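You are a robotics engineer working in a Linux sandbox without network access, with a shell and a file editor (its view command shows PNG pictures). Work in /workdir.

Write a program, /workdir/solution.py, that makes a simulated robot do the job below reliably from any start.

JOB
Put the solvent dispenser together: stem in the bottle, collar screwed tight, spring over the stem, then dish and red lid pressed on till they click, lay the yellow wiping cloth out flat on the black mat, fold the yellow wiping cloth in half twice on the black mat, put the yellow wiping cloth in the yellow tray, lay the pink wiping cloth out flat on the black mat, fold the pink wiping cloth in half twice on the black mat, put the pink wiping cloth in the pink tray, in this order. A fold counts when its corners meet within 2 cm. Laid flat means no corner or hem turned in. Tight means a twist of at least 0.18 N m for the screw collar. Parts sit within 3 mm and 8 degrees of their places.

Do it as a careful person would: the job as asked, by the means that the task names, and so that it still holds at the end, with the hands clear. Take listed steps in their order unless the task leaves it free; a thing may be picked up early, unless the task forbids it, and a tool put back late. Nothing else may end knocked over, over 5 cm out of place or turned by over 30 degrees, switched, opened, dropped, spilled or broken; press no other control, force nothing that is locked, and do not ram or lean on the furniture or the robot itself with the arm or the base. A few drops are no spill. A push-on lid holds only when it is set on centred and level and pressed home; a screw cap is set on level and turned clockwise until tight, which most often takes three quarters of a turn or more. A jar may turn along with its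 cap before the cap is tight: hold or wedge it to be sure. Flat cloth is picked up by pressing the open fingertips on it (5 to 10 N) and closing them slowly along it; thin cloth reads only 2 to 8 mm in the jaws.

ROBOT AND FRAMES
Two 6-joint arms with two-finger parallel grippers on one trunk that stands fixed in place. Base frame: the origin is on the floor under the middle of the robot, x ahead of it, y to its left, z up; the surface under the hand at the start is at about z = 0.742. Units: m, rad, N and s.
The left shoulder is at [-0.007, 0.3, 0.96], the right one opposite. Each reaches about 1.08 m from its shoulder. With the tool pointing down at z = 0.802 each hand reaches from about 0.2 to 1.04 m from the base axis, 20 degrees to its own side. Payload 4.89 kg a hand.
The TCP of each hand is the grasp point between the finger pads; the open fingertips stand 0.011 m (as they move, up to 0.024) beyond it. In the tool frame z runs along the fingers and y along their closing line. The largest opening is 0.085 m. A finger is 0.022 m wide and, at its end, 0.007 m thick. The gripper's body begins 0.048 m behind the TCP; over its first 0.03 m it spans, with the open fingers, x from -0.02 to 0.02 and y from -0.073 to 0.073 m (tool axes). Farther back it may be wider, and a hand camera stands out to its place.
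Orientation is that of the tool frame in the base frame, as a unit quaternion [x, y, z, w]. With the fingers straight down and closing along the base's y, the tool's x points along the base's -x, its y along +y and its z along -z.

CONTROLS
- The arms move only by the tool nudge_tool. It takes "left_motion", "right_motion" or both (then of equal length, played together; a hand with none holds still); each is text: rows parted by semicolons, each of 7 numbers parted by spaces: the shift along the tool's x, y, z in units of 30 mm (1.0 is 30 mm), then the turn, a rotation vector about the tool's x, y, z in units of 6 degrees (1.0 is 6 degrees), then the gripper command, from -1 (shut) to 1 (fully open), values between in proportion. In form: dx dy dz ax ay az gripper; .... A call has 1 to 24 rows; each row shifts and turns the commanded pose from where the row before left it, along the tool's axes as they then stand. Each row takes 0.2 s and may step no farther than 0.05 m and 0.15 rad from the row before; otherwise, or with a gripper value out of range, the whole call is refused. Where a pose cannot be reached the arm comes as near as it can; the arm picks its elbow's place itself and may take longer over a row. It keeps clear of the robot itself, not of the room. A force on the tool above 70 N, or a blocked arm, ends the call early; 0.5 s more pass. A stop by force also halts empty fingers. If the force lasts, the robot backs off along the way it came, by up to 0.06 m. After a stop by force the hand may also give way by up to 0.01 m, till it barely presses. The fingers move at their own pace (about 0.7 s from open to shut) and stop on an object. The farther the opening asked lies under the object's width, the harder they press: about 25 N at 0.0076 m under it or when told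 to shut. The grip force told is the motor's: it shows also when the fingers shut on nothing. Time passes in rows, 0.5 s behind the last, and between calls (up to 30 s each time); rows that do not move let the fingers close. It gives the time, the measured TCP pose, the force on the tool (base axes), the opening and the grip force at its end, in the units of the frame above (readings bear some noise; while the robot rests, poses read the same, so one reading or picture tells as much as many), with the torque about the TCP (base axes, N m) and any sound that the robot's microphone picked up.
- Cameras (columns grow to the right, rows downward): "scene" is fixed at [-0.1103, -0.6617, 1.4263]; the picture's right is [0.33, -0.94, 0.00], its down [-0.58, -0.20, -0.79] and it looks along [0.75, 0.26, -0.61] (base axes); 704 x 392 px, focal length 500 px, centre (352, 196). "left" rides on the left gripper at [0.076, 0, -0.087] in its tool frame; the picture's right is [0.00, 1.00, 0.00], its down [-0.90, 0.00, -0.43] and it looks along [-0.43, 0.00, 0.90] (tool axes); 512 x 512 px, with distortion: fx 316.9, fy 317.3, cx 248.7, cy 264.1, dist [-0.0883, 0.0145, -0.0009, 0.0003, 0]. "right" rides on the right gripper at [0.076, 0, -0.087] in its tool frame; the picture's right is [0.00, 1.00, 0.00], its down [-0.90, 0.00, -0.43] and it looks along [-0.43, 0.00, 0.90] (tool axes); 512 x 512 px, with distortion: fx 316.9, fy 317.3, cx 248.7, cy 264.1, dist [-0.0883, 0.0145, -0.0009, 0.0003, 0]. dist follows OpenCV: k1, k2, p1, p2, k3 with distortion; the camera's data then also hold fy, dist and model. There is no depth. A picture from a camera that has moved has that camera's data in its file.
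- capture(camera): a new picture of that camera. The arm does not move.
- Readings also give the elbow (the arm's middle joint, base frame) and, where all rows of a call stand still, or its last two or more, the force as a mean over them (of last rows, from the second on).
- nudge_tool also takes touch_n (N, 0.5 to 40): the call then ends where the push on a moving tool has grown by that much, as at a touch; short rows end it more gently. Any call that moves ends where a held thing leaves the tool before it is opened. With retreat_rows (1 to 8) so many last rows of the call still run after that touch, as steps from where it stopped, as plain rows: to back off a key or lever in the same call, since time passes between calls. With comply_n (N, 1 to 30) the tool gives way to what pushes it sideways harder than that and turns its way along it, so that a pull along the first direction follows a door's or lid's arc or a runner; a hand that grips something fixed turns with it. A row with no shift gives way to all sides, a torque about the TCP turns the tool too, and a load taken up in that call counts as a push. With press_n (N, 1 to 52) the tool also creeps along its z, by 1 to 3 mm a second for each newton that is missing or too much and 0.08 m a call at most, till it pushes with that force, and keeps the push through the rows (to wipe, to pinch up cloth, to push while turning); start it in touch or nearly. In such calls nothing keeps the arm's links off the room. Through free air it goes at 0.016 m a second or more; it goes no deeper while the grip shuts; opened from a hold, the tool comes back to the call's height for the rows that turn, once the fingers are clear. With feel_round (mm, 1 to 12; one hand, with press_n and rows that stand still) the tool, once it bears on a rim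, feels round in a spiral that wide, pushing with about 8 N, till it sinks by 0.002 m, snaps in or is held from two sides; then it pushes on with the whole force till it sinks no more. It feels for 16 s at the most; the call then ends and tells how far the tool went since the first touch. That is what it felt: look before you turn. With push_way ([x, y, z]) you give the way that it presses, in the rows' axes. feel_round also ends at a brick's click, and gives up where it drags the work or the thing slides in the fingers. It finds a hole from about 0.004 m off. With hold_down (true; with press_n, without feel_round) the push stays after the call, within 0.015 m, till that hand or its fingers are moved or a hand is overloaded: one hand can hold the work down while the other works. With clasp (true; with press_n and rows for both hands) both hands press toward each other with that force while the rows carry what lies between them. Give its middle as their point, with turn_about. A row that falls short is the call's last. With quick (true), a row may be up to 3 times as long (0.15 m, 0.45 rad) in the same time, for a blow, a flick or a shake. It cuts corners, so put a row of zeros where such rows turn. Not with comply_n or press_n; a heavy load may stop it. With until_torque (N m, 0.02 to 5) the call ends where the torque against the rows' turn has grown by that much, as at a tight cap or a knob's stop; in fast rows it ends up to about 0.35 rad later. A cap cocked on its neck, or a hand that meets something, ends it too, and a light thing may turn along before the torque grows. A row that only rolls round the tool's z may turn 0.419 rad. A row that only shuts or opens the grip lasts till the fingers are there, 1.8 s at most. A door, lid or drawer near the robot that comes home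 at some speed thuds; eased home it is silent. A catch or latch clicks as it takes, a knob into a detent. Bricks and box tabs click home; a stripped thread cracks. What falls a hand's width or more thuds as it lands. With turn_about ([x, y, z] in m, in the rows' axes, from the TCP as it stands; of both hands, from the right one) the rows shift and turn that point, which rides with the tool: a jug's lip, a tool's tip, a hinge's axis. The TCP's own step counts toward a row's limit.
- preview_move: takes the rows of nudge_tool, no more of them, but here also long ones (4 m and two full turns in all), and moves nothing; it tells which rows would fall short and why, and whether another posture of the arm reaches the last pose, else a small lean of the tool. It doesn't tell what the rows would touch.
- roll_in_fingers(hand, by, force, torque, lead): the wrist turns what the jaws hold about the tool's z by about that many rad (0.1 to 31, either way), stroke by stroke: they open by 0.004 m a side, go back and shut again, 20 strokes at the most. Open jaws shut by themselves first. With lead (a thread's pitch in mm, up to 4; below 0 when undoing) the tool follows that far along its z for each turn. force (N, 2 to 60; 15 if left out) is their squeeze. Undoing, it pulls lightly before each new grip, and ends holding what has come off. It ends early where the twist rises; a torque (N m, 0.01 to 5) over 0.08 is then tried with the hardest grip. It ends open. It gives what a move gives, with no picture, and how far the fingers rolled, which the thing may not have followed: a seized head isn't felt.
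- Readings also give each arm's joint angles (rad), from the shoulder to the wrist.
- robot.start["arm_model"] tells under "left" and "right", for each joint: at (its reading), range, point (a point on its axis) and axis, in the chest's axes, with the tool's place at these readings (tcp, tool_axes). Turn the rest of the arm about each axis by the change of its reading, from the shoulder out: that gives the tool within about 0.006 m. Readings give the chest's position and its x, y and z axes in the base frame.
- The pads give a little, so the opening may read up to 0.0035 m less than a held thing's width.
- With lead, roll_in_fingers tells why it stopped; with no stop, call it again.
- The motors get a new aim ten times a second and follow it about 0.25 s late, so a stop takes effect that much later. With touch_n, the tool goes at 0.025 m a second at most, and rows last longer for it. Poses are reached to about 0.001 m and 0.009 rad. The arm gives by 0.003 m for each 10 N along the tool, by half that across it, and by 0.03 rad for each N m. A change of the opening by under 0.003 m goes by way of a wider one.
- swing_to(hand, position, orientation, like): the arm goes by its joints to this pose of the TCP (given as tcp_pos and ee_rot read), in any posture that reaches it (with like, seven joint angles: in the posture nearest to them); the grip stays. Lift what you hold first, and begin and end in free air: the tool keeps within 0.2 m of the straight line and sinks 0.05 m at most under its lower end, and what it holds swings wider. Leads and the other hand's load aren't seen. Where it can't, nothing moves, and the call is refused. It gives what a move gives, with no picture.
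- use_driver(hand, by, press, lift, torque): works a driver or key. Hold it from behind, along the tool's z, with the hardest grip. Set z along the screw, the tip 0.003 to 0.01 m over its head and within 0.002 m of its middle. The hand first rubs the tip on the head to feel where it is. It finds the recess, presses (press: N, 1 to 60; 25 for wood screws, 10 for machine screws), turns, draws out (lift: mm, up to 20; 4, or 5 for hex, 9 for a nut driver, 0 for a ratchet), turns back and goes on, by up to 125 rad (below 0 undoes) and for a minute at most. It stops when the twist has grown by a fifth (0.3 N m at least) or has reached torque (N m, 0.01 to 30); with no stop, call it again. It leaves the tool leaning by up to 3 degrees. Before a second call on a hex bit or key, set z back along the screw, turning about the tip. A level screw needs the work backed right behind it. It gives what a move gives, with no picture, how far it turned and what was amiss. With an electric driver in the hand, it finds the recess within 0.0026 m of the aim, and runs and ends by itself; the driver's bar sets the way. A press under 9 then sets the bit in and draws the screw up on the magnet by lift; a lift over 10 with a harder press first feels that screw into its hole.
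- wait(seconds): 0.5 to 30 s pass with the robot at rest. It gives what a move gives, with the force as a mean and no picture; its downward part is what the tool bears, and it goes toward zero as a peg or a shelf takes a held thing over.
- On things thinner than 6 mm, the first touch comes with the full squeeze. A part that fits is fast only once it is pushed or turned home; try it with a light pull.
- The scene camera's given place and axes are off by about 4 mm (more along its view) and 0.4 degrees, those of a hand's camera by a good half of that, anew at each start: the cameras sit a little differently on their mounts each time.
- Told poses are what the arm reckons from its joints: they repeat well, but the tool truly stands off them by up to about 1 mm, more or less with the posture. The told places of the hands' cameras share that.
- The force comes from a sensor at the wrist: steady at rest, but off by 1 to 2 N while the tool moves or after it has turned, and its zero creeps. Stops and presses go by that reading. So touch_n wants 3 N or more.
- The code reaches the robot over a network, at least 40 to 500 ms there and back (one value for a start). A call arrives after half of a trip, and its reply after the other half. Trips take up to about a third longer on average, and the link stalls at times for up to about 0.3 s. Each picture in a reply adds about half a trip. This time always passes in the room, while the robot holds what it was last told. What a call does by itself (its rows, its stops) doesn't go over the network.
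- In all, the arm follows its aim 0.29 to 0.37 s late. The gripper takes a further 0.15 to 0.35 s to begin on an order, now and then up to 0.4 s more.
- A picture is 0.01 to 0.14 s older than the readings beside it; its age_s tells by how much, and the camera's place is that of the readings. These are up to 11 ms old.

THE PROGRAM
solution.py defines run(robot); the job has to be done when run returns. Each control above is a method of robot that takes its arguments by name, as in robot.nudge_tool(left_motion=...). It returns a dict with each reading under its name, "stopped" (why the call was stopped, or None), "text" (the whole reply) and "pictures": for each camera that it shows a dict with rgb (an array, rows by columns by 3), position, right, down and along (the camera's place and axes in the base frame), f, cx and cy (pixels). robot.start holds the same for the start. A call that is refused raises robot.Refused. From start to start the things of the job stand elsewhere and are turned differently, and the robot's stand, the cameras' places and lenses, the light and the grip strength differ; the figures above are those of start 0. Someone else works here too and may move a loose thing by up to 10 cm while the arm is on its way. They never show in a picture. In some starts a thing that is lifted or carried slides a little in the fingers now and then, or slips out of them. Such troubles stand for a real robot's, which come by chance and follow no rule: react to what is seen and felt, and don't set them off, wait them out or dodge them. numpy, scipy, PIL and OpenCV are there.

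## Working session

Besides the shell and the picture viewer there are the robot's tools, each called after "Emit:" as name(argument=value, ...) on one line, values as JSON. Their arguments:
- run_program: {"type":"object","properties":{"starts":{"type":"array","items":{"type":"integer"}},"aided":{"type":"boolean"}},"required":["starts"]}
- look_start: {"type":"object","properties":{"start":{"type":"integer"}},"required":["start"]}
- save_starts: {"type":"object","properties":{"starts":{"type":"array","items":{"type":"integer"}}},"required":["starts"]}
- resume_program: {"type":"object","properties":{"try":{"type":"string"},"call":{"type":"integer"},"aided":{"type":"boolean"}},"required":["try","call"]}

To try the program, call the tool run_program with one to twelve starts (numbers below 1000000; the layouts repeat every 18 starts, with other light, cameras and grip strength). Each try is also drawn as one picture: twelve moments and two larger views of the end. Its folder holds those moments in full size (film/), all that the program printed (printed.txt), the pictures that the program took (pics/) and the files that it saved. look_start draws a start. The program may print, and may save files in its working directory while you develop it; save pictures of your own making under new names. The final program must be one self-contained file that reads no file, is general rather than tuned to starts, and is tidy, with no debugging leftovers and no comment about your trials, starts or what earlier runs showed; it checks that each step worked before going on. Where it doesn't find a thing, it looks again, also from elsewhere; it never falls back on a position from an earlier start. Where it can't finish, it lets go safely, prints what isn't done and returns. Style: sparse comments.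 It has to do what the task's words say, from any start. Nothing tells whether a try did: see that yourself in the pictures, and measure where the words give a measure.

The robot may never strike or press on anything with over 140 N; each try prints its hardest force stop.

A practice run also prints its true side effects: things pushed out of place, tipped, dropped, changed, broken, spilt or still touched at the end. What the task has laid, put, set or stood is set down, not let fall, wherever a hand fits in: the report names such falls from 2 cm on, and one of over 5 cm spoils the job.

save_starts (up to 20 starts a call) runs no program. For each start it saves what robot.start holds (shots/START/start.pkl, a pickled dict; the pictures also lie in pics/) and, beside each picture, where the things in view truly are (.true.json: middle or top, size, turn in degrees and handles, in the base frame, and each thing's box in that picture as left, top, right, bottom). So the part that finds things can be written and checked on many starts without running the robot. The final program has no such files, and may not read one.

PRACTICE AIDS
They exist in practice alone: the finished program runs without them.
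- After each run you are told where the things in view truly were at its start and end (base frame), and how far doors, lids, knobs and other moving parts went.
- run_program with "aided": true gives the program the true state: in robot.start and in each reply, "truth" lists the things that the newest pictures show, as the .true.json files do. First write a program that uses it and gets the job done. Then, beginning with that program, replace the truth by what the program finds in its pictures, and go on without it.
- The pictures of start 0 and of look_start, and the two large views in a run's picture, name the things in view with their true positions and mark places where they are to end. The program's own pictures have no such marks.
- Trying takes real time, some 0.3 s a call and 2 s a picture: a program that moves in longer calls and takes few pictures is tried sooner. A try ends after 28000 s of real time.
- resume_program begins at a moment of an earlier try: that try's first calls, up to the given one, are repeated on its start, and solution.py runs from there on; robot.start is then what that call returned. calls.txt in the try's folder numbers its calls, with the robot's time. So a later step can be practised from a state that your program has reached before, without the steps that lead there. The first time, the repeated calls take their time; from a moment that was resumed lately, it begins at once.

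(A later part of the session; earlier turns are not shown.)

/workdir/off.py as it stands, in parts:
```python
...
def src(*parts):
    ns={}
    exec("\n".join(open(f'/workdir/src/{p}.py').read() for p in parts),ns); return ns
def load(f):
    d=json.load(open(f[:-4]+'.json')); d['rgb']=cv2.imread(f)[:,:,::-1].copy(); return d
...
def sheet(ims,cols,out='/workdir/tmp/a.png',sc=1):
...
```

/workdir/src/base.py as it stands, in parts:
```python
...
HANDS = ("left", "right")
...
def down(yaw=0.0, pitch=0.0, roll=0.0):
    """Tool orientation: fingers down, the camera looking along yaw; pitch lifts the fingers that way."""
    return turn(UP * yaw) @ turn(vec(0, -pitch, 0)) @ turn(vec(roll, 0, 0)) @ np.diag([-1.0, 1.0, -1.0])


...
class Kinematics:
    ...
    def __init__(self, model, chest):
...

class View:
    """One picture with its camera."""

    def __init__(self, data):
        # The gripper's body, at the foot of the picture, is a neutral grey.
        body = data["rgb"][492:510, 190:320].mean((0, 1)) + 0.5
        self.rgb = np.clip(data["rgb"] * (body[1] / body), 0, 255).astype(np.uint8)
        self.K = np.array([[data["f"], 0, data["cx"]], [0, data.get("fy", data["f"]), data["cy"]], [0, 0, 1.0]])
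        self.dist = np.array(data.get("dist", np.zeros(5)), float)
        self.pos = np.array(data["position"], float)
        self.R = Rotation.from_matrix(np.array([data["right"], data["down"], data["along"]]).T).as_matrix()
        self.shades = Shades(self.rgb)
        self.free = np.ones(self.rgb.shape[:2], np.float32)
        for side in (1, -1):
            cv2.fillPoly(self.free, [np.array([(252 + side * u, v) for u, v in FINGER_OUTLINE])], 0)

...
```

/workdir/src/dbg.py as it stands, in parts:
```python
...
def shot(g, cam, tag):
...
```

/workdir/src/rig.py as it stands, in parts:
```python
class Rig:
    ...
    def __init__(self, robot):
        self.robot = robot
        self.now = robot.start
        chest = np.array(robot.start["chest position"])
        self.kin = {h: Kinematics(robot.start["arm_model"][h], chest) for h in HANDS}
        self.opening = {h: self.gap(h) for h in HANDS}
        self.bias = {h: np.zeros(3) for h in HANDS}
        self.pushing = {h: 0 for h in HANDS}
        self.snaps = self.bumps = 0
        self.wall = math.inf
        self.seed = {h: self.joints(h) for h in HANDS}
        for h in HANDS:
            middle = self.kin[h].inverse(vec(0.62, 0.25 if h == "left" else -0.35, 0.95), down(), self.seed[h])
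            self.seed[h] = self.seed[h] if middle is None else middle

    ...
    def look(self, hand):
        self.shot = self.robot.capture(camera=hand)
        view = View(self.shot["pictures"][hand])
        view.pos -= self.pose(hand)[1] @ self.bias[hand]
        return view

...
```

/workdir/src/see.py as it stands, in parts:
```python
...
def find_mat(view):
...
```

```bash
cd /workdir; cat src/disp.py
```

```text
HOVER_Z = 0.915
SHAFT_Z = 0.863
STEM_GRIP = -0.046
STEM_PITCH = math.radians(60)


def clearance(points, cylinders):
    """The least distance from the points to upright cylinders (centre, radius, top)."""
    c = np.array([(p[0], p[1], r, top) for p, r, top in cylinders])
    side = np.linalg.norm(points[:, None, :2] - c[:, :2], axis=-1) - c[:, 2]
    above = points[:, None, 2] - c[:, 3]
    return float(np.where((side > 0) & (above > 0), np.hypot(side, above), np.maximum(side, above)).min())


class Dispenser:
    """Puts the dispenser together with the right hand."""

    def __init__(self, rig, mat):
        self.rig, self.mat = rig, mat
        self.neck = self.post = None
        self.top = NECK_Z
        self.loose = ["stem", "collar", "spring", "dish", "lid"]
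        self.fitted = []
        self.places = {}
        self.tip_way = self.width = 0.0
        self.soft = []

    def go(self, *marks, **options):
        return self.rig.move("right", *marks, **options)

    def travel(self, p, R, opening=None):
        """Rises clear of the bottle and goes to a pose above the table."""
        now, held = self.rig.pose("right")
        clear = max(HOVER_Z, self.top + 0.05)
        marks = [self.rig.leaning("right", at(now, clear), held, self.rig.gap("right"))] if now[2] < clear - 0.01 else []
        return self.go(*marks, self.rig.leaning("right", p, R) + (() if opening is None else (opening,)))

    def floor(self, p):
        return MAT_Z if np.abs(p - self.mat)[:2].max() < MAT_SIDE / 2 + 0.01 else TABLE_Z

    def towers(self, margin=0.0):
        out = []
        if self.neck is not None:
            out += [(self.neck, 0.028 + margin, 0.815), (self.neck, (0.015 if self.top == NECK_Z else 0.022) + margin, self.top)]
        if self.post is not None:
            out.append((self.post, 0.015 + margin, POST_Z))
        return out

    def obstacles(self, but):
        out = self.towers() + [(p, 0.004, 0.775) for p in self.soft]
        for name, p in self.places.items():
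            if name == "stem" and but != name:
                out += [(p + heading(self.tip_way) * s, 0.008, 0.765) for s in np.linspace(-0.055, 0.055, 8)]
            elif name != but:
                out.append((p, PARTS[name][0], TABLE_Z + PARTS[name][1]))
        return out

    def spot(self, view, name, near, half):
        """Notes where the picture shows the part, if it does."""
        if name == "stem":
            p, way, score = find_stem(view, near, half, self.towers(0.003))
            if score > 0.42:
                self.places[name], self.tip_way = p, way
            return score > 0.42
        p, score = find_part(view, name, near, half, self.towers(0.003))
        if score > 0.52:
            self.places[name] = p
        return score > 0.52

    def survey(self, wanted):
        """Looks over the table from one place after another till the wanted things are found."""
        middle = self.mat + vec(0.2, 0.05, 0)
        for dx, dy, z, yaw in ((0.19, 0.0, 1.06, 0), (0.25, 0.16, 1.02, 0), (0.29, -0.08, 1.0, 0), (0.0, 0.05, 1.06, 0),
                               (0.3, 0.05, 1.0, 1.5), (0.3, 0.1, 1.0, -1.5), (0.05, -0.12, 1.0, 0), (0.05, 0.25, 1.0, 0)):
            self.travel(at(self.mat + vec(dx, dy, 0), z), down(yaw), GAP_MAX)
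            view = self.rig.look("right")
            if self.rig.wall == math.inf:
                self.rig.wall = find_wall(view, self.mat) or math.inf; log("wall", self.rig.wall - self.mat[0])
            if self.neck is None:
                p, score = find_bottle(view, middle, 0.25)
                self.neck = at(p, NECK_Z) if score > 0.55 else None
            if self.post is None:
                p, score = find_post(view, middle, 0.25)
                self.post = p if score > 0.8 else None
            for name in self.loose:
                if name not in self.places:
                    self.spot(view, name, middle, 0.33)
            if self.neck is not None and self.post is not None and self.rig.wall < math.inf and all(name in self.places for name in wanted):
                return
        if self.neck is None or any(name not in self.places for name in wanted):
            raise Trouble("not all parts of the dispenser were found")

    def calibrate(self):
        """Sees the neck from three sides, which also tells how the camera sits on its mount."""
        for _ in range(3):
            seen, effects = [], []
            for yaw, beyond in ((-1.5, 0.0), (0.0, 0.0), (1.5, 0.0), (1.5, 0.075)):
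                self.travel(at(self.neck + heading(yaw) * beyond, 0.925), down(yaw), GAP_MAX)
                view = self.rig.look("right")
                p, score = find_bottle(view, self.neck, 0.12)
                p, fit = edge_fit(view, at(p, NECK_Z), [(-view.shades.light, 0.011, NECK_Z, 0, 0.3)], 0.005)
                if score > 0.4 and fit > 0.7:
                    ray = p - view.pos
                    seen.append(p[:2])
                    effects.append(np.c_[np.eye(2), np.c_[np.eye(2), -ray[:2] / ray[2]] @ self.rig.pose("right")[1]])
                    self.neck = p
            if len(seen) == 4:
                x = np.linalg.lstsq(np.vstack(effects), np.concatenate(seen), rcond=None)[0]
                log("calib", x, np.vstack(effects) @ x - np.concatenate(seen))
                if np.abs(np.vstack(effects) @ x - np.concatenate(seen)).max() < 0.001 and norm(x[2:]) < 0.012:
                    self.neck = at(x, NECK_Z)
                    self.rig.bias["right"] += x[2:]
                    return
            self.neck = None
            self.survey(())
        raise Trouble("the bottle's neck was not found")

    def grasps(self, name):
        """Ways to take a part: (cost, TCP, orientation, opening, width)."""
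        p = self.places[name]
        floor = self.floor(p)
        if name != "stem":
            width = 2 * PARTS[name][0]
            for yaw in np.radians(np.arange(-165, 166, 15)):
                for pitch in np.radians((0, 6, -6, 12, -12, 18, -18)):
                    R = down(yaw, pitch)
                    tip = at(p, floor + (0.005 if name == "dish" else 0.003) + 0.011 * abs(math.sin(pitch)))
                    tip += at(R[:, 2], 0) * 0.007
                    yield 0.1 * abs(yaw) + 3 * abs(pitch), tip - R[:, 2] * tip_length(width), R, width + 0.016, width
            return
        axis = heading(self.tip_way) * math.cos(STEM_SLOPE) - UP * math.sin(STEM_SLOPE)
        middle = at(p, floor + 0.011)
        R = down(wrap(self.tip_way + math.pi), STEM_PITCH + STEM_SLOPE - math.pi / 2)
        yield 0.0, middle + axis * STEM_GRIP - R[:, 2] * (tip_length(0.012) - 0.007), R, 0.036, 0.012
        for yaw in (wrap(self.tip_way), wrap(self.tip_way + math.pi)):
            for pitch in np.radians((0, 10, -10, 20, -20)):
                for roll in np.radians((0, 8, -8, 16, -16)):
                    R = down(yaw, pitch, roll)
                    for along, width in ((-0.044, 0.012), (-0.012, 0.021)):
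                        cost = 0.6 + 0.1 * abs(yaw) + abs(pitch) + 2 * abs(roll) + 0.2 * (width > 0.02)
                        yield cost, middle + axis * along - R[:, 2] * (tip_length(width) - 0.006), R, width + 0.02, width

    def choose(self, name):
        obstacles = self.obstacles(name)
        ranked = []
        for cost, p, R, opening, width in self.grasps(name):
            room = clearance(p + hand_points(opening) @ R.T, obstacles)
            if abs(angles(R)[0]) < 2.95:
                ranked.append((cost + 150 * max(0.0, 0.01 - room) + 400 * max(0.0, 0.002 - room), p, R, opening, width))
        for grasp in sorted(ranked, key=lambda g: g[0]):
            if all(self.rig.reaches("right", grasp[1] + UP * dz, grasp[2], grasp[3]) for dz in (0, 0.03)):
                return grasp[1:]
        raise Trouble("the %s lies out of reach" % name)

    def examine(self, name):
        """Looks at the part from above its noted place; true if it still lies there."""
        before = self.places.pop(name)
        view = self.rig.look("right")
        if not self.spot(view, name, before, 0.03) and not self.spot(view, name, before, 0.13):
            return False
        if name != "stem":
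            self.places[name], fit = refine_part(view, name, self.places[name], self.floor(self.places[name]))
            if fit < 0.35:
                del self.places[name]
                return False
        plan = Plan(view, self.places[name], 0.1, 0.76, 0.008)
        cloth = (plan.of(view.shades.pink) > 0.7) & plan.seen & ~plan.behind(self.towers(0.004))
        self.soft = list(plan.P[cloth])
        return norm((self.places[name] - before)[:2]) < 0.025

    def pick(self, name):
        """Takes the part; returns the pose in which it was gripped."""
        rig = self.rig
        for _ in range(8):
            if name not in self.places:
                self.survey([name])
            p, R, opening, width = self.choose(name)
            self.travel(at(self.places[name], HOVER_Z - 0.02), down(angles(R)[0]), GAP_MAX)
            if not self.examine(name):
                continue
            p, R, opening, width = self.choose(name)
            self.go(rig.leaning("right", at(p, HOVER_Z - 0.02), R, opening) + (opening,), (p + UP * 0.03, R))
            if not self.go((p, R), step=0.01, touch_n=8) and abs(rig.grip("right", 0) - width + 0.001) < 0.003:
                tell(rig, "picked " + name)
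                self.width = rig.gap("right")
                return rig.pose("right")
            tell(rig, "missed " + name)
            rig.grip("right", opening)
            self.go((p + UP * 0.03, R))
        raise Trouble("the %s could not be picked up" % name)

    def lift(self, p, R):
        return self.go((p + UP * 0.03, R), self.rig.leaning("right", at(p, max(HOVER_Z, self.top + 0.05)), R, 0.05))

    def holds(self):
        return abs(self.rig.gap("right") - self.width) < 0.003

    def relay_stem(self, p, R):
        """Lays the stem on a free part of the mat, its tip toward the robot's side."""
        centre = self.places.pop("stem")
        others = self.obstacles("stem")
        spots = [self.mat + vec(dx, dy, 0) for dx in (-0.08, -0.02) for dy in (0, -0.07, 0.07)]
        spot = max(spots, key=lambda s: min(0.1, clearance(s[None], others)))
        yaw = angles(R)[0]
        spins = [wrap(way - self.tip_way) for way in np.radians(np.arange(100, 261, 10))]
        spin = min(spins, key=lambda a: abs(yaw + a) + 0.3 * abs(a))
        Z = turn(UP * spin)
        goal = at(spot + Z @ (p - centre), p[2] + MAT_Z - self.floor(centre))
        if self.lift(p, R) or self.go((at(goal, HOVER_Z), Z @ R), (goal + UP * 0.012, Z @ R)):
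            return self.lost("stem")
        self.go((goal - UP * 0.001, Z @ R), step=0.005, touch_n=4)
        self.rig.grip("right", 0.04)
        self.places["stem"], self.tip_way = spot, wrap(self.tip_way + spin)

    def aim(self, R):
        """Measures where the bottle stands now, by what is on top of it."""
        for attempt in range(5):
            z = max(0.935, self.top + 0.07) + 0.04 * (attempt % 2)
            if self.travel(at(self.neck + vec(0.035, 0, 0), z), R):
                continue
            view = self.rig.look("right")
            keep(self.rig, "aim")
            p, fit = edge_fit(view, self.neck, top_edges(view, self.fitted), 0.008)
            log("aim", self.fitted[-1:], p, fit)
            if fit > 0.45 and norm(p - self.neck) < 0.007:
                self.neck = p
                return view
            self.neck = p if fit > 0.45 else at(find_white(view, self.neck, 0.13)[0], NECK_Z)
        raise Trouble("the bottle was not found again")

    def done(self, name, top):
        self.fitted.append(name)
        self.loose.remove(name)
        self.places.pop(name, None)
        self.top = top

    def lost(self, name):
        log("LOST", name)
        self.places.pop(name, None)
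        self.rig.grip("right", GAP_MAX)

    def put_stem(self):
        rig = self.rig
        for _ in range(7):
            p, R = self.pick("stem")
            if abs(angles(R)[1] + math.pi / 2 - STEM_PITCH - STEM_SLOPE) > 0.015:
                self.relay_stem(p, R)
                continue
            rig.look("right"); keep(rig, "gripstem"); inhand(rig, "stem")
            if not self.lift(p, R) and self.insert_stem():
                return self.done("stem", SHAFT_Z)
            self.lost("stem")
        raise Trouble("the stem could not be put in the bottle")

    def insert_stem(self):
        rig = self.rig
        upright = down(0.0, STEM_PITCH)
        for _ in range(3):
            self.aim(down(0.0))
            seat = self.neck + UP * (-0.026 - STEM_GRIP) - upright[:, 2] * (tip_length(0.012) - 0.007)
            self.go((seat + UP * 0.115, down(0.0, 0.4)), (seat + UP * 0.105, upright))
            if not self.holds():
                return False
            rig.look("right"); keep(rig, "overstem"); inhand(rig, "stem")
            touched = self.go((seat - UP * 0.003, upright), step=0.008, touch_n=5)
            tell(rig, "stem in"); log("seat", seat)
            if touched and rig.pose("right")[0][2] < seat[2] + 0.025:
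                rig.grip("right", 0.045)
                self.go((seat + UP * 0.02 - upright[:, 2] * 0.03, upright), (seat + UP * 0.08 - upright[:, 2] * 0.04, upright))
                return True
            self.go((seat + UP * 0.11, upright))
        raise Trouble("the stem does not go into the bottle")

    def bring(self, name, meets, rests):
        """Takes a round part and lowers it over the bottle, from where its foot meets it to where it rests."""
        rig = self.rig
        for _ in range(4):
            p, R = self.pick(name)
            centre = self.places.pop(name)
            rig.look("right"); keep(rig, "grip" + name); inhand(rig, name)
            offset = turn(UP * -angles(R)[0]) @ (p - at(centre, self.floor(centre))) * vec(1, 0, 1)
            if self.lift(p, R):
                self.lost(name)
                continue
            R = down(0.0, angles(R)[1])
            for _ in range(3):
                if self.holds():
                    self.aim(R); inhand(rig, name)
                if not self.holds():
                    break
                if self.lower(R, offset, meets, rests):
                    return
            else:
                raise Trouble("the %s does not go on" % name)
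            self.lost(name)
        raise Trouble("the %s slips out of the fingers" % name)

    def lower(self, R, offset, meets, rests):
        rig = self.rig
        snaps = rig.snaps

        def height():
            return rig.pose("right")[0][2] - offset[2] - rests

        self.go((at(self.neck, 0.895) + offset, R), (at(self.neck, meets + 0.005) + offset, R), step=0.025)
        for force, options in ((8, {}), (8, {}), (10, {"feel_round": 3})):
            if not self.holds():
                return False
            touched = self.go((at(self.neck, rests - 0.011) + offset, R), step=0.004, touch_n=5)
            tell(rig, "sink %.4f" % height())
            if not touched and rig.snaps == snaps:
                break
            if height() > 0.002:
                rig.press("right", force, **options)
                tell(rig, "feel %.4f" % height())
                rig.ease("right")
            if height() < 0.002 or rig.snaps > snaps:
                return self.holds()
        self.go((at(rig.pose("right")[0], 0.9 + offset[2]), R))
        return False

    def tighten(self):
        """Turns the collar while pressing the bottle on the table, so that it does not turn along."""
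        rig = self.rig
        force, stroke = 8, 1.35
        for _ in range(7):
            rig.grip("right", 0.054)
            axis = at(self.neck, 0.85)
            yaw, idle = angles(rig.pose("right")[1])[0], rig.twist("right")
            start = 2.7 if yaw < 1 else -1.0
            self.go((axis + UP * 0.006, down(yaw)), (axis + UP * 0.006, down(start)))
            self.go((axis, down(start)))
            idle = np.polyfit((yaw, start), (idle, rig.twist("right")), 1)
            if abs(rig.grip("right", 0) - 2 * PARTS["collar"][0]) > 0.004:
                break
            rig.press("right", force); tell(rig, "press")
            yaw, twist = start, 0.0
            while yaw - stroke > -2.75 and twist < 0.24:
                rig.roll("right", stroke, force)
                p, R = rig.pose("right")
                yaw = angles(R)[0]
                tell(rig, "turn %.2f" % (rig.twist("right") - np.polyval(idle, yaw)))
                # Lower than this, the fingertips would rub on the bottle's shoulder.
                if p[2] < 0.841:
                    break
                twist = rig.twist("right") - np.polyval(idle, yaw)
                if twist > 0.1:
                    force, stroke = min(max(force + 4, 16), 28), 0.6
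            self.neck = at(rig.pose("right")[0], NECK_Z)
            rig.ease("right")
            if twist >= 0.24:
                return
        raise Trouble("the collar could not be screwed tight")

    def push_home(self, name, rests, snaps):
        """Presses on the top with the shut fingertips till it has clicked or stands at its height."""
        rig = self.rig
        z = rests + tip_length(0)
        for _ in range(2):
            self.aim(down())
            if rig.snaps > snaps:
                return
            self.go((at(self.neck, z + 0.03), down(), 0), (at(self.neck, z + 0.015), down()), step=0.01)
            if self.go((at(self.neck, z - 0.003), down()), step=0.005, touch_n=4):
                tell(rig, "touch")
                for force in (15, 28, 40):
                    if rig.snaps == snaps:
                        rig.press("right", force, rows=5); tell(rig, "push %.4f" % (rig.pose("right")[0][2] - z))
            rig.ease("right")
            self.go((at(self.neck, z + 0.04), down()))
            rig.grip("right", GAP_MAX)
        if rig.snaps == snaps:
            raise Trouble("the %s did not click" % name)

    def assemble(self):
        rig = self.rig
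        self.survey(self.loose)
        self.calibrate()
        self.put_stem()
        self.bring("collar", 0.847, 0.8255)
        self.tighten()
        rig.grip("right", 0.06)
        self.done("collar", SHAFT_Z); things(rig, "bottle", "collar")
        self.bring("spring", 0.863, 0.838)
        rig.grip("right", 0.04)
        self.done("spring", SHAFT_Z)
        for name, meets, rests, top in (("dish", 0.863, 0.8575, 0.8763), ("lid", 0.876, 0.866, 0.88)):
            snaps = rig.snaps
            self.bring(name, meets, rests)
            rig.grip("right", 2 * PARTS[name][0] + 0.018)
            self.done(name, top)
            self.push_home(name, top, snaps); things(rig, "bottle", name)


def find_the_mat(rig):
    for x, y, z in ((0.52, -0.41, 1.17), (0.6, -0.3, 1.2), (0.6, -0.5, 1.2)):
        rig.play({"left": [(vec(0.36, 0.25, 1.05), down())], "right": [(vec(x, y, z), down(0, -0.2), GAP_MAX)]})
        mat = find_mat(rig.look("right"))
        if mat is not None:
            return mat
    raise Trouble("the black mat was not found")
```

```bash
cd /workdir; cat src/x8.py src/dbg.py src/cdbg.py src/x4.py; cat r.sh mont.py off.py build.sh; cat z3.py t6.py mock.py
```

```text
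def run(robot):
    rig = Rig(robot)
    var = variant(robot, 72)
    rng = np.random.default_rng(variant(robot, 100000))
    colour = ("yellow", "pink")[var % 2]
    log("var", var, colour)
    mat = np.array(truth(robot.start, "black mat")["top"])
    rig.wall = mat[0] + 0.445
    c = Cloth(rig, mat, colour)
    try:
        o = c.look_down(mat + (vec(-0.05, 0.3, 0) if colour == "yellow" else vec(0.19, 0.3, 0)), 1.02)
        if not c.pick_up(o, var // 2 % 3): return
        c.untangle()
        for n in range(2):
            o = c.look_down(mat)
            hems = o.hems()
            draw(rig, colour, o, "lay", hems[0][1:] if hems else ())
            log("hems", [round(float(h[0]), 1) for h in hems], rig.now["time_s"])
            if o.area > 0.8 * CLOTH_SIDE ** 2: break
            if not hems or hems[0][0] > 6: return
            kind = int(rng.random() < 0.35)
            log("relay", kind, 3)
            c.relay(hems[0][1], hems[0][2], kind)
        else:
            o = c.look_down(mat)
            draw(rig, colour, o, "lay")
        if o.area < 0.8 * CLOTH_SIDE ** 2: return
        if o.area < 0.98 * CLOTH_SIDE ** 2:
            c.unroll(o)
            o = c.look_down(mat)
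            draw(rig, colour, o, "wiped")
        c.fold_across(o)
        o = c.look_down(mat, 1.03)
        draw(rig, colour, o, "fold1")
        tries = [(0.05, 7, 2), (0.05, 12, 5), (0.07, 7, 2), (0.05, 20, 5), (0.05, 12, 1), (0.035, 12, 3)]
        c.fold_along(o, [tries[i] for i in rng.permutation(6)[:4]])
        t = truth(robot.start, colour + " tray")
        tray = np.array(t["top"]), math.radians(t["yaw"] + 90)
        o = c.look_down(mat, 0.97)
        draw(rig, colour, o, "fold2")
        kind = int(rng.random() < 0.4)
        log("stow", kind)
        c.stow(o, tray, kind, [tries[i] for i in rng.permutation(5)[:3]])
        rig.move("right", (at(tray[0], 0.97), down(0, -0.2), GAP_MAX))
        draw(rig, colour, find_cloth(rig.look("right"), colour, tray[0], 0.15, -9), "end")
    except Trouble as t:
        log("TROUBLE", t)


def log(*a):
    with open("log.txt", "a") as f:
        print(*[np.round(x, 4).tolist() if isinstance(x, (np.ndarray, float)) else x for x in a], file=f)


def show(rig, tag="", hand="right"):
    n = rig.now
    extra = {k: v for k, v in n.items() if not k.startswith(("left_", "right_", "chest", "right joints", "left joints", "stopped", "stops so", "hardest")) and k not in ("text", "time_s", "pictures", "truth", "arm_model")}
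    log(tag, hand[0], "t", n["time_s"], "p", n[hand + "_tcp_pos"], "F", n[hand + "_ft_force"], "gap", n[hand + "_finger_gap"], (n["stopped"] or "")[:90], extra or "")


def truth(reply, name):
    for t in reply.get("truth", []):
        if t["name"] == name:
            return t


def variant(robot, n):
    return int(round(robot.start["pictures"]["scene"]["position"][0] * 1e4)) % n


_saved = [0]
def save(tag, im):
    _saved[0] += 1
    cv2.imwrite("v%02d_%s.png" % (_saved[0], tag), im[:, :, ::-1] if im.ndim == 3 else im)


import json
def shot(g, cam, tag):
    r = g.robot.capture(camera=cam)
    d = r["pictures"][cam]
    _saved[0] += 1
    name = "s%02d_%s" % (_saved[0], tag)
    cv2.imwrite(name + ".png", d["rgb"][:, :, ::-1])
    meta = {k: (v.tolist() if isinstance(v, np.ndarray) else v) for k, v in d.items() if k != "rgb"}
    meta["truth"] = r.get("truth", [])
    if cam in HANDS:
        meta["tcp"], meta["tool"] = [x.tolist() for x in g.pose(cam)]
        meta["gap"] = g.gap(cam)
    json.dump(meta, open(name + ".json", "w"), default=str)
    return View(d), r


def tell(rig, tag, h="right"):
    n = rig.now
    log(tag, n["time_s"], n[h + "_tcp_pos"], "yaw %.2f" % angles(rig.pose(h)[1])[0], "F", n[h + "_ft_force"], "Tz", n[h + "_torque"][2], "gap", n[h + "_finger_gap"], ("STOP" + n["stopped"].split(":")[1][:28] if n["stopped"] and ":" in n["stopped"] else n["stopped"] or ""), [l[:120] for l in n["text"].split("\n") if not l.startswith(("left", "right", "time", "chest", "stopped"))] or "")


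def things(rig, *names):
    r = rig.robot.capture(camera="scene")
    log("   ", [(t["name"].split()[-1], t.get("centre"), t.get("yaw"), t.get("tilt")) for t in r.get("truth", []) if any(k in t["name"] for k in names)])


def keep(g, tag):
    cam, d = next(iter(g.shot["pictures"].items()))
    _saved[0] += 1
    name = "s%02d_%s" % (_saved[0], tag)
    cv2.imwrite(name + ".png", d["rgb"][:, :, ::-1])
    meta = {k: (v.tolist() if isinstance(v, np.ndarray) else v) for k, v in d.items() if k != "rgb"}
    meta["truth"] = g.shot.get("truth", [])
    meta["tcp"], meta["tool"] = [x.tolist() for x in g.pose(cam)]
    meta["position"] = (np.array(d["position"]) - g.pose(cam)[1] @ g.bias[cam]).tolist()
    meta["gap"] = g.gap(cam)
    json.dump(meta, open(name + ".json", "w"), default=str)


_plain = Rig.call
def _traced(self, name, **args):
    n = _plain(self, name, **args)
    with open("trace.txt", "a") as f:
        for h in HANDS:
            if h + "_motion" in args or args.get("hand") == h:
                opts = {k: v for k, v in args.items() if "motion" not in k and k not in ("hand", "push_way")}
                print(n["time_s"], h[0], "n%d" % (args.get(h + "_motion", "").count(";") + 1), n[h + "_tcp_pos"], np.round(angles(self.pose(h)[1]), 2).tolist(), "F", n[h + "_ft_force"], "Tz", n[h + "_torque"][2], "gap", n[h + "_finger_gap"], n[h + "_grip_force"], opts or "",
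                      (n["stopped"] or "").split(":")[-1][:45], [l[:80] for l in n["text"].split("\n") if not l.startswith(("left_", "right_", "right joints", "left joints", "time", "chest", "stopped"))] or "", file=f)
    return n
Rig.call = _traced


def inhand(rig, name):
    p, R = rig.pose("right")
    for t in rig.shot.get("truth", []):
        if name in t["name"] and "centre" in t:
            log("inhand", name, (np.array(t["centre"]) - p) @ R, t.get("tilt"))


def ctruth(rig, colour):
    return truth(rig.shot, colour + " wiping cloth")


def draw(rig, colour, o, tag, marks=()):
    t = ctruth(rig, colour)
    keep(rig, tag)
    if t: log("  T", tag, t["own_corners"], t["lies_open"], t["top_z"], {k: v for k, v in t.items() if k not in ("name", "centre", "corners", "top_z", "own_corners", "lies_open", "box")} or "")
    if o is None: return
    pl = o.plan
    im = pl.of(pl.view.rgb).copy()
    px = lambda p: tuple(int(round(x)) for x in pl.pixel(p))
    for i, p, into, ang in o.corners():
        cv2.circle(im, px(p), 5, (0, 255, 255), 1); cv2.putText(im, "%d" % math.degrees(ang), px(p), 0, 0.5, (255, 255, 255), 1)
    for k, c in enumerate(t["own_corners"] if t else []):
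        cv2.circle(im, px(c), 4, ((255, 0, 0), (0, 0, 255))[k % 2], -1)
    for m in marks: cv2.circle(im, px(m), 6, (0, 255, 0), 2)
    cv2.putText(im, "%.2f a%.2f" % (t["lies_open"] if t else -1, o.area / CLOTH_SIDE ** 2), (5, len(im) - 10), 0, 1, (255, 255, 255), 2)
    save(tag, im)


def scene(rig, colour, tag):
    r = rig.robot.capture(camera="scene")
    t = truth(r, colour + " wiping cloth")
    if t: log("  S", tag, t["own_corners"], t["lies_open"], t["top_z"])
    save(tag, r["pictures"]["scene"]["rgb"])


def flip(rig, colour, v, tag, uv=None):
    t = ctruth(rig, colour)
    im = v.rgb.copy()
    for k, c in enumerate(t["own_corners"] if t else []):
        q = tuple(int(x) for x in v.project(c)); cv2.circle(im, q, 4, ((255, 0, 0), (0, 0, 255))[k % 2], -1)
    if uv is not None: cv2.circle(im, (int(uv[0]), int(uv[1])), 7, (0, 255, 255), 1)
    if t: log("  H", tag, t["own_corners"])
    save(tag, im[::-1, ::-1])


def run(robot):
    rig = Rig(robot)
    try:
        Dispenser(rig, find_the_mat(rig)).assemble()
        log("DONE")
    except Trouble as t:
        log("TROUBLE", t)
#!/bin/bash
# r.sh cols scale glob : montage of the newest batch's saved pictures, one row per run; prints logs unless Q=1
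cd /workdir; B=${B:-$(ls runs | sort | tail -1 | cut -d_ -f1)}; F=""
for R in $(ls -d runs/${B}_* | sort -V); do
  [ -z "$Q" ] && { echo "== $R"; cut -c1-${W:-170} $R/log.txt | grep -E "${G:-.}"; }
  n=0; for f in $(ls $R/$3 2>/dev/null | tail -n ${T:-$1} | head -n $1); do F="$F $f$CROP"; n=$((n+1)); done
  while [ $n -lt $1 ]; do F="$F tmp/blank.png"; n=$((n+1)); done
done
python3 mont.py tmp/a.png $(( $1 * ${K:-1} )) $2 $F
import sys,cv2,numpy as np
# usage: mont.py out cols scale files...
out,cols,sc=sys.argv[1],int(sys.argv[2]),float(sys.argv[3])
ims=[]
for f in sys.argv[4:]:
    crop=None
    if '@' in f: f,c=f.split('@'); crop=list(map(int,c.split(',')))
    a=cv2.imread(f)
    if crop: a=a[crop[1]:crop[3],crop[0]:crop[2]]
    a=cv2.resize(a,None,fx=sc,fy=sc,interpolation=cv2.INTER_CUBIC if sc>1 else cv2.INTER_AREA)
    cv2.putText(a,f.split('/')[-1][:-4],(3,14),0,0.45,(0,255,255),1); ims.append(a)
H=max(a.shape[0] for a in ims);W=max(a.shape[1] for a in ims)
rows=(len(ims)+cols-1)//cols
M=np.zeros((rows*H,cols*W,3),np.uint8)
for i,a in enumerate(ims): M[i//cols*H:i//cols*H+a.shape[0],i%cols*W:i%cols*W+a.shape[1]]=a
cv2.imwrite(out,M)
import json,glob,sys,cv2,numpy as np
def src(*parts):
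    ns={}
    exec("\n".join(open(f'/workdir/src/{p}.py').read() for p in parts),ns); return ns
def load(f):
    d=json.load(open(f[:-4]+'.json')); d['rgb']=cv2.imread(f)[:,:,::-1].copy(); return d
def tr(d,name):
    for t in d.get('truth',[]):
        if t['name']==name: return t
def sheet(ims,cols,out='/workdir/tmp/a.png',sc=1):
    H=max(a.shape[0] for a in ims);W=max(a.shape[1] for a in ims)
    M=np.zeros(((len(ims)+cols-1)//cols*H,cols*W,3),np.uint8)
    for i,a in enumerate(ims):
        if a.ndim==2: a=np.dstack([a]*3)
        M[i//cols*H:i//cols*H+a.shape[0],i%cols*W:i%cols*W+a.shape[1]]=a
    if sc!=1: M=cv2.resize(M,None,fx=sc,fy=sc,interpolation=cv2.INTER_AREA if sc<1 else cv2.INTER_CUBIC)
    cv2.imwrite(out,M[:,:,::-1])
#!/bin/bash
# usage: build.sh part1 part2 ...   (concatenates src/*.py into solution.py)
cd /workdir; : > solution.py; for p in "$@"; do cat src/$p.py >> solution.py; done; python3 -m py_compile solution.py && wc -l solution.py
from off import *
import time
ns=src('base','see','csee'); globals().update(ns)
HOOK=vec(.5,-.04,0)
for r in sorted(glob.glob('runs/017_*')):
    col=open(r+'/log.txt').readline().split()[2]
    fs=sorted(glob.glob(r+'/s*_scan.png')); out=[]
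    for k in range(0,len(fs),4):
        S=[];T=[]
        for f,yaw in zip(fs[k:k+4],(-1.2,-.4,.4,1.2)):
            d=load(f); v=View(d); m,low=hanging_mask(v,col,HOOK)
            if m is not None: S.append((v,m,yaw)); l=low
            t=tr(d,col+' wiping cloth'); T.append((np.array(t['own_corners'])-HOOK)@turn(UP*yaw))
        T=np.array(T); i=np.argmin(T[:,:,2].mean(0)); tip=T[:,i]; z2=np.sort(T[:,:,2].mean(0))[1]
        h=Hull(HOOK,S,l[2]); e=np.mean(h.ends(h.low+.005),0)
        out.append("%+.0f/%.0f/s%.0f/%.0f"%(1000*(h.low-tip[:,2].mean()),1000*norm((e-tip.mean(0))[:2]),1000*np.linalg.norm(tip-tip.mean(0),axis=1).max(),1000*(z2-tip[:,2].mean())))
    print(r[9:],col[0],' '.join(out))
from mock import *
ns=src('base','see','csee','rig','dbg','cdbg','cloth'); globals().update(ns)
o=find_cloth(View(load('runs/016_start162/s27_lay3.png')),'yellow',vec(.6,-.435,0),.3,-.62)
for n,mat in ((0,vec(.6,-.435,.742)),(13,vec(.55,-.485,.742)),(11,vec(.65,-.435,.742))):
    r=Fake(n,'/workdir/runs/016_start162/s27_lay3.png'); os.makedirs('/workdir/tmp/m',exist_ok=True); os.chdir('/workdir/tmp/m')
    rig=Rig(r); rig.wall=mat[0]+.445; c=Cloth(rig,mat,'yellow')
    class H:
        low=.915
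        def ends(s,z): return vec(.01,.02,0),vec(-.03,-.01,0)
    def scan(t,h):
        rig.play({h:[(at(HOOK,1.27),down(1.2))],t:[c.station(t)]}); return H()
    c.scan=scan
    c.look_down(mat); c.pick_up(o,0); c.untangle(); print(r.t)
    for k in range(2):
        c.look_down(mat)
        try: c.relay(mat+vec(-.14,.14,0),mat+vec(-.14,-.14,0),k)
        except Trouble as t: print(n,k,t)
    print(r.t)
    o.box=lambda: mat+np.array([(-.14,.14,0),(-.14,-.14,0),(.14,-.14,0),(.14,.14,0)])
    c.unroll(o); c.fold_across(o); import mock; r.min=.02; c.fold_along(o,[(.05,7,2),(.05,7,1)])
    for k in range(2): c.stow(o,(mat+vec(.2,-.29,0),.1),k,[(.05,7,2)])
    print(r.t); del o.box
import pickle,os,copy
from off import *
from scipy.spatial.transform import Rotation as Rot
class Fake:
    class Refused(Exception): pass
    def __init__(s,n,pic):
        s.start=pickle.load(open(f'/workdir/shots/{n}/start.pkl','rb')); s.now={k:v for k,v in s.start.items() if k!='pictures'}; s.pic=load(pic); s.t=0
        s.now['text']=''; s.now['stopped']=None
    def nudge_tool(s,**a):
        n=dict(s.now)
        for h in ('left','right'):
            if h+'_motion' not in a: continue
            p=np.array(n[h+'_tcp_pos']); R=Rot.from_quat(n[h+'_ee_rot']).as_matrix()
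            rows=[list(map(float,r.split())) for r in a[h+'_motion'].split(';')]
            assert len(rows)<=24
            for r in rows:
                d=np.array(r[:3])*.03; w=np.array(r[3:6])*np.radians(6); k=3 if a.get('quick') else 1
                if np.linalg.norm(d)>.05*k or np.linalg.norm(w)>(.419 if np.linalg.norm(d)+np.abs(w[:2]).sum()<1e-9 else .15*k): raise s.Refused(str(r))
                p=p+R@d; R=R@Rot.from_rotvec(w).as_matrix()
            n[h+'_tcp_pos']=np.round(p,4).tolist(); n[h+'_ee_rot']=Rot.from_matrix(R).as_quat().tolist(); n[h+'_finger_gap']=max(getattr(s,'min',.003),(r[6]+1)*.0425)
        s.t+=.2*len(rows)+.7; n['time_s']=round(s.t,1); s.now=n; return n
    def capture(s,camera):
        return dict(s.now,pictures={camera:s.pic},truth=s.pic['truth'])
```

```bash
cd /workdir; python3 - <<'E'
import re
s=open('src/base.py').read()
s=s.replace('''    def __init__(self, data):
        # The gripper's body, at the foot of the picture, is a neutral grey.
        body = data["rgb"][492:510, 190:320].mean((0, 1)) + 0.5
        self.rgb = np.clip(data["rgb"] * (body[1] / body), 0, 255).astype(np.uint8)
''','''    def __init__(self, data, gains=1.0):
        self.rgb = np.clip(data["rgb"] * gains, 0, 255).astype(np.uint8)
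''')
s=s.replace('''class View:
''','''def white_balance(rgb):
    """Colour gains from the gripper's body, a neutral grey at the foot of a picture taken straight down."""
    body = rgb[492:510, 190:320].mean((0, 1)) + 0.5
    return body[1] / body


class View:
''')
open('src/base.py','w').write(s)
s=open('src/rig.py').read()
s=s.replace('''        self.pushing = {h: 0''','''        self.gains = {h: white_balance(robot.start["pictures"][h]["rgb"]) for h in HANDS}
        self.pushing = {h: 0''')
s=s.replace('View(self.shot["pictures"][hand])','View(self.shot["pictures"][hand], self.gains[hand])')
open('src/rig.py','w').write(s)
s=open('off.py').read()
s+='''
def gains(f,cam=None):
    import os
    d=os.path.dirname(f)
    if cam is None:
        j=json.load(open(f[:-4]+'.json')); cx=j['cx']
        cam=min(('left','right'),key=lambda c:abs(json.load(open(f'{d}/pics/000_{c}.json'))['cx']-cx)+abs(json.load(open(f'{d}/pics/000_{c}.json'))['cy']-j['cy']))
    b=cv2.imread(f'{d}/pics/000_{cam}.png')[492:510,190:320,::-1].mean((0,1))+.5
    return b[1]/b
'''
open('off.py','w').write(s)
s=open('z3.py').read().replace('v=View(d)','v=View(d,gains(f))')
open('z3.py','w').write(s)
E
ls runs/017_start252/pics | head -5; python3 z3.py; python3 t6.py
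python3 - <<'E'
from off import *
import pickle
ns=src('base','see','csee'); globals().update(ns)
for n in range(18):
    s=pickle.load(open(f'shots/{n}/start.pkl','rb'))
    print(n,[np.round(white_balance(s['pictures'][h]['rgb']),2).tolist() for h in HANDS],[np.round(s[h+'_ee_rot'],2).tolist() for h in HANDS])
E
```

```text
000_left.json
000_left.png
000_right.json
000_right.png
000_scene.json
start211 p +18/27/s31/44 +15/39/s4/8 +5/9/s5/36 -6/83/s8/16 +2/7/s3/20 +14/36/s5/49 +3/5/s3/35 +5/37/s4/49
start229 p +2/13/s4/31 +24/11/s20/97 +16/6/s6/82 +2/5/s4/41
start234 p +5/5/s6/23 +35/28/s45/109 +7/9/s9/18 +4/1/s10/92
start247 p +0/17/s3/23 +6/14/s4/96 +8/7/s26/30 +25/8/s4/75
start252 p +14/16/s5/19 +20/13/s2/43 +5/36/s5/1 -13/53/s6/19 +1/27/s4/25 -13/30/s12/59 +6/22/s12/40 +11/17/s3/88
start265 p +3/3/s4/16 +4/4/s4/113
start270 y +9/8/s12/95 +8/24/s45/55 +10/14/s13/98 +12/9/s5/57
start283 y +5/4/s12/121 +6/7/s6/89 +11/4/s7/93 +16/9/s10/78
start288 y +6/22/s16/97 +4/1/s6/77 +5/5/s3/75 +10/4/s5/100
start301 y +7/7/s5/84 +14/8/s22/78 +29/22/s41/79 +3/8/s4/41 +16/7/s9/67
start306 p +3/19/s3/11 +2/17/s4/36 +8/8/s8/89 +2/9/s7/66
start324 p +3/9/s6/32 +9/7/s14/121
52.49999999999999
98.5
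162.29999999999998
52.49999999999999
98.9
162.7
52.49999999999999
98.5
162.29999999999998
0 [[1.08, 1.0, 0.98], [1.04, 1.0, 0.97]] [[0.0, 1.0, 0.0, 0.0], [-0.0, 1.0, -0.0, 0.0]]
1 [[1.03, 1.0, 1.01], [1.07, 1.0, 0.99]] [[0.0, 1.0, 0.0, 0.0], [0.0, 1.0, -0.0, 0.0]]
2 [[1.01, 1.0, 0.99], [1.02, 1.0, 0.97]] [[0.0, 1.0, 0.0, 0.0], [0.0, 1.0, 0.0, 0.0]]
3 [[1.02, 1.0, 0.99], [0.99, 1.0, 0.96]] [[-0.0, 1.0, 0.0, 0.0], [0.0, 1.0, 0.0, 0.0]]
4 [[1.02, 1.0, 1.01], [1.02, 1.0, 0.99]] [[0.0, 1.0, 0.0, 0.0], [-0.0, 1.0, 0.0, 0.0]]
5 [[1.01, 1.0, 1.01], [1.04, 1.0, 0.95]] [[0.0, 1.0, 0.0, 0.0], [0.0, 1.0, 0.0, 0.0]]
6 [[1.0, 1.0, 1.0], [1.04, 1.0, 0.96]] [[0.0, 1.0, 0.0, 0.0], [-0.0, 1.0, -0.0, 0.0]]
7 [[1.02, 1.0, 1.01], [1.01, 1.0, 1.04]] [[0.0, 1.0, 0.0, 0.0], [-0.0, 1.0, 0.0, 0.0]]
8 [[1.02, 1.0, 1.04], [0.99, 1.0, 1.03]] [[-0.0, 1.0, 0.0, 0.0], [-0.0, 1.0, -0.0, 0.0]]
9 [[1.02, 1.0, 1.07], [1.04, 1.0, 1.04]] [[0.0, 1.0, 0.0, 0.0], [0.0, 1.0, 0.0, 0.0]]
10 [[1.01, 1.0, 0.99], [1.0, 1.0, 1.0]] [[0.0, 1.0, 0.0, 0.0], [0.0, 1.0, 0.0, 0.0]]
11 [[1.03, 1.0, 1.0], [1.05, 1.0, 0.98]] [[0.0, 1.0, -0.0, -0.0], [-0.0, 1.0, -0.0, 0.0]]
12 [[0.99, 1.0, 1.06], [0.99, 1.0, 1.06]] [[0.0, 1.0, 0.0, 0.0], [0.0, 1.0, 0.0, 0.0]]
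13 [[1.02, 1.0, 1.04], [1.03, 1.0, 1.01]] [[-0.0, 1.0, 0.0, 0.0], [0.0, 1.0, 0.0, 0.0]]
14 [[1.04, 1.0, 1.0], [1.0, 1.0, 0.99]] [[-0.0, 1.0, 0.0, 0.0], [0.0, 1.0, 0.0, 0.0]]
15 [[1.05, 1.0, 0.99], [0.97, 1.0, 1.04]] [[0.0, 1.0, 0.0, 0.0], [0.0, 1.0, 0.0, 0.0]]
16 [[1.04, 1.0, 1.02], [1.18, 1.0, 0.96]] [[0.0, 1.0, 0.0, 0.0], [-0.0, 1.0, 0.0, 0.0]]
17 [[0.99, 1.0, 1.01], [0.94, 1.0, 1.0]] [[0.0, 1.0, 0.0, 0.0], [0.0, 1.0, 0.0, 0.0]]
```

```bash
cd /workdir; python3 - <<'E'
from off import *
ns=src('base','see','csee'); globals().update(ns)
ims=[]
for f in ['runs/017_start252/pics/000_right.png','runs/017_start270/pics/000_right.png']+sorted(glob.glob('runs/017_start252/s*_heap.png'))[:1]+sorted(glob.glob('runs/017_start252/s*_lay.png'))[:1]:
    d=load(f); g=gains(f.replace('/pics',''),'right'); print(g)
    v=View(d,g); s=v.shades
    print(find_mat(v))
    ims+= [d['rgb'],v.rgb,(np.dstack([s.pink,s.table,s.yellow])*255).astype(np.uint8)]
sheet(ims,6,sc=.5)
E
./build.sh base see csee rig dbg cdbg cloth x8
```

```text
[1.44444444 1.         0.81302342]
None
[0.98474301 1.         1.02691971]
None
[1.44444444 1.         0.81302342]
None
1160 solution.py
```

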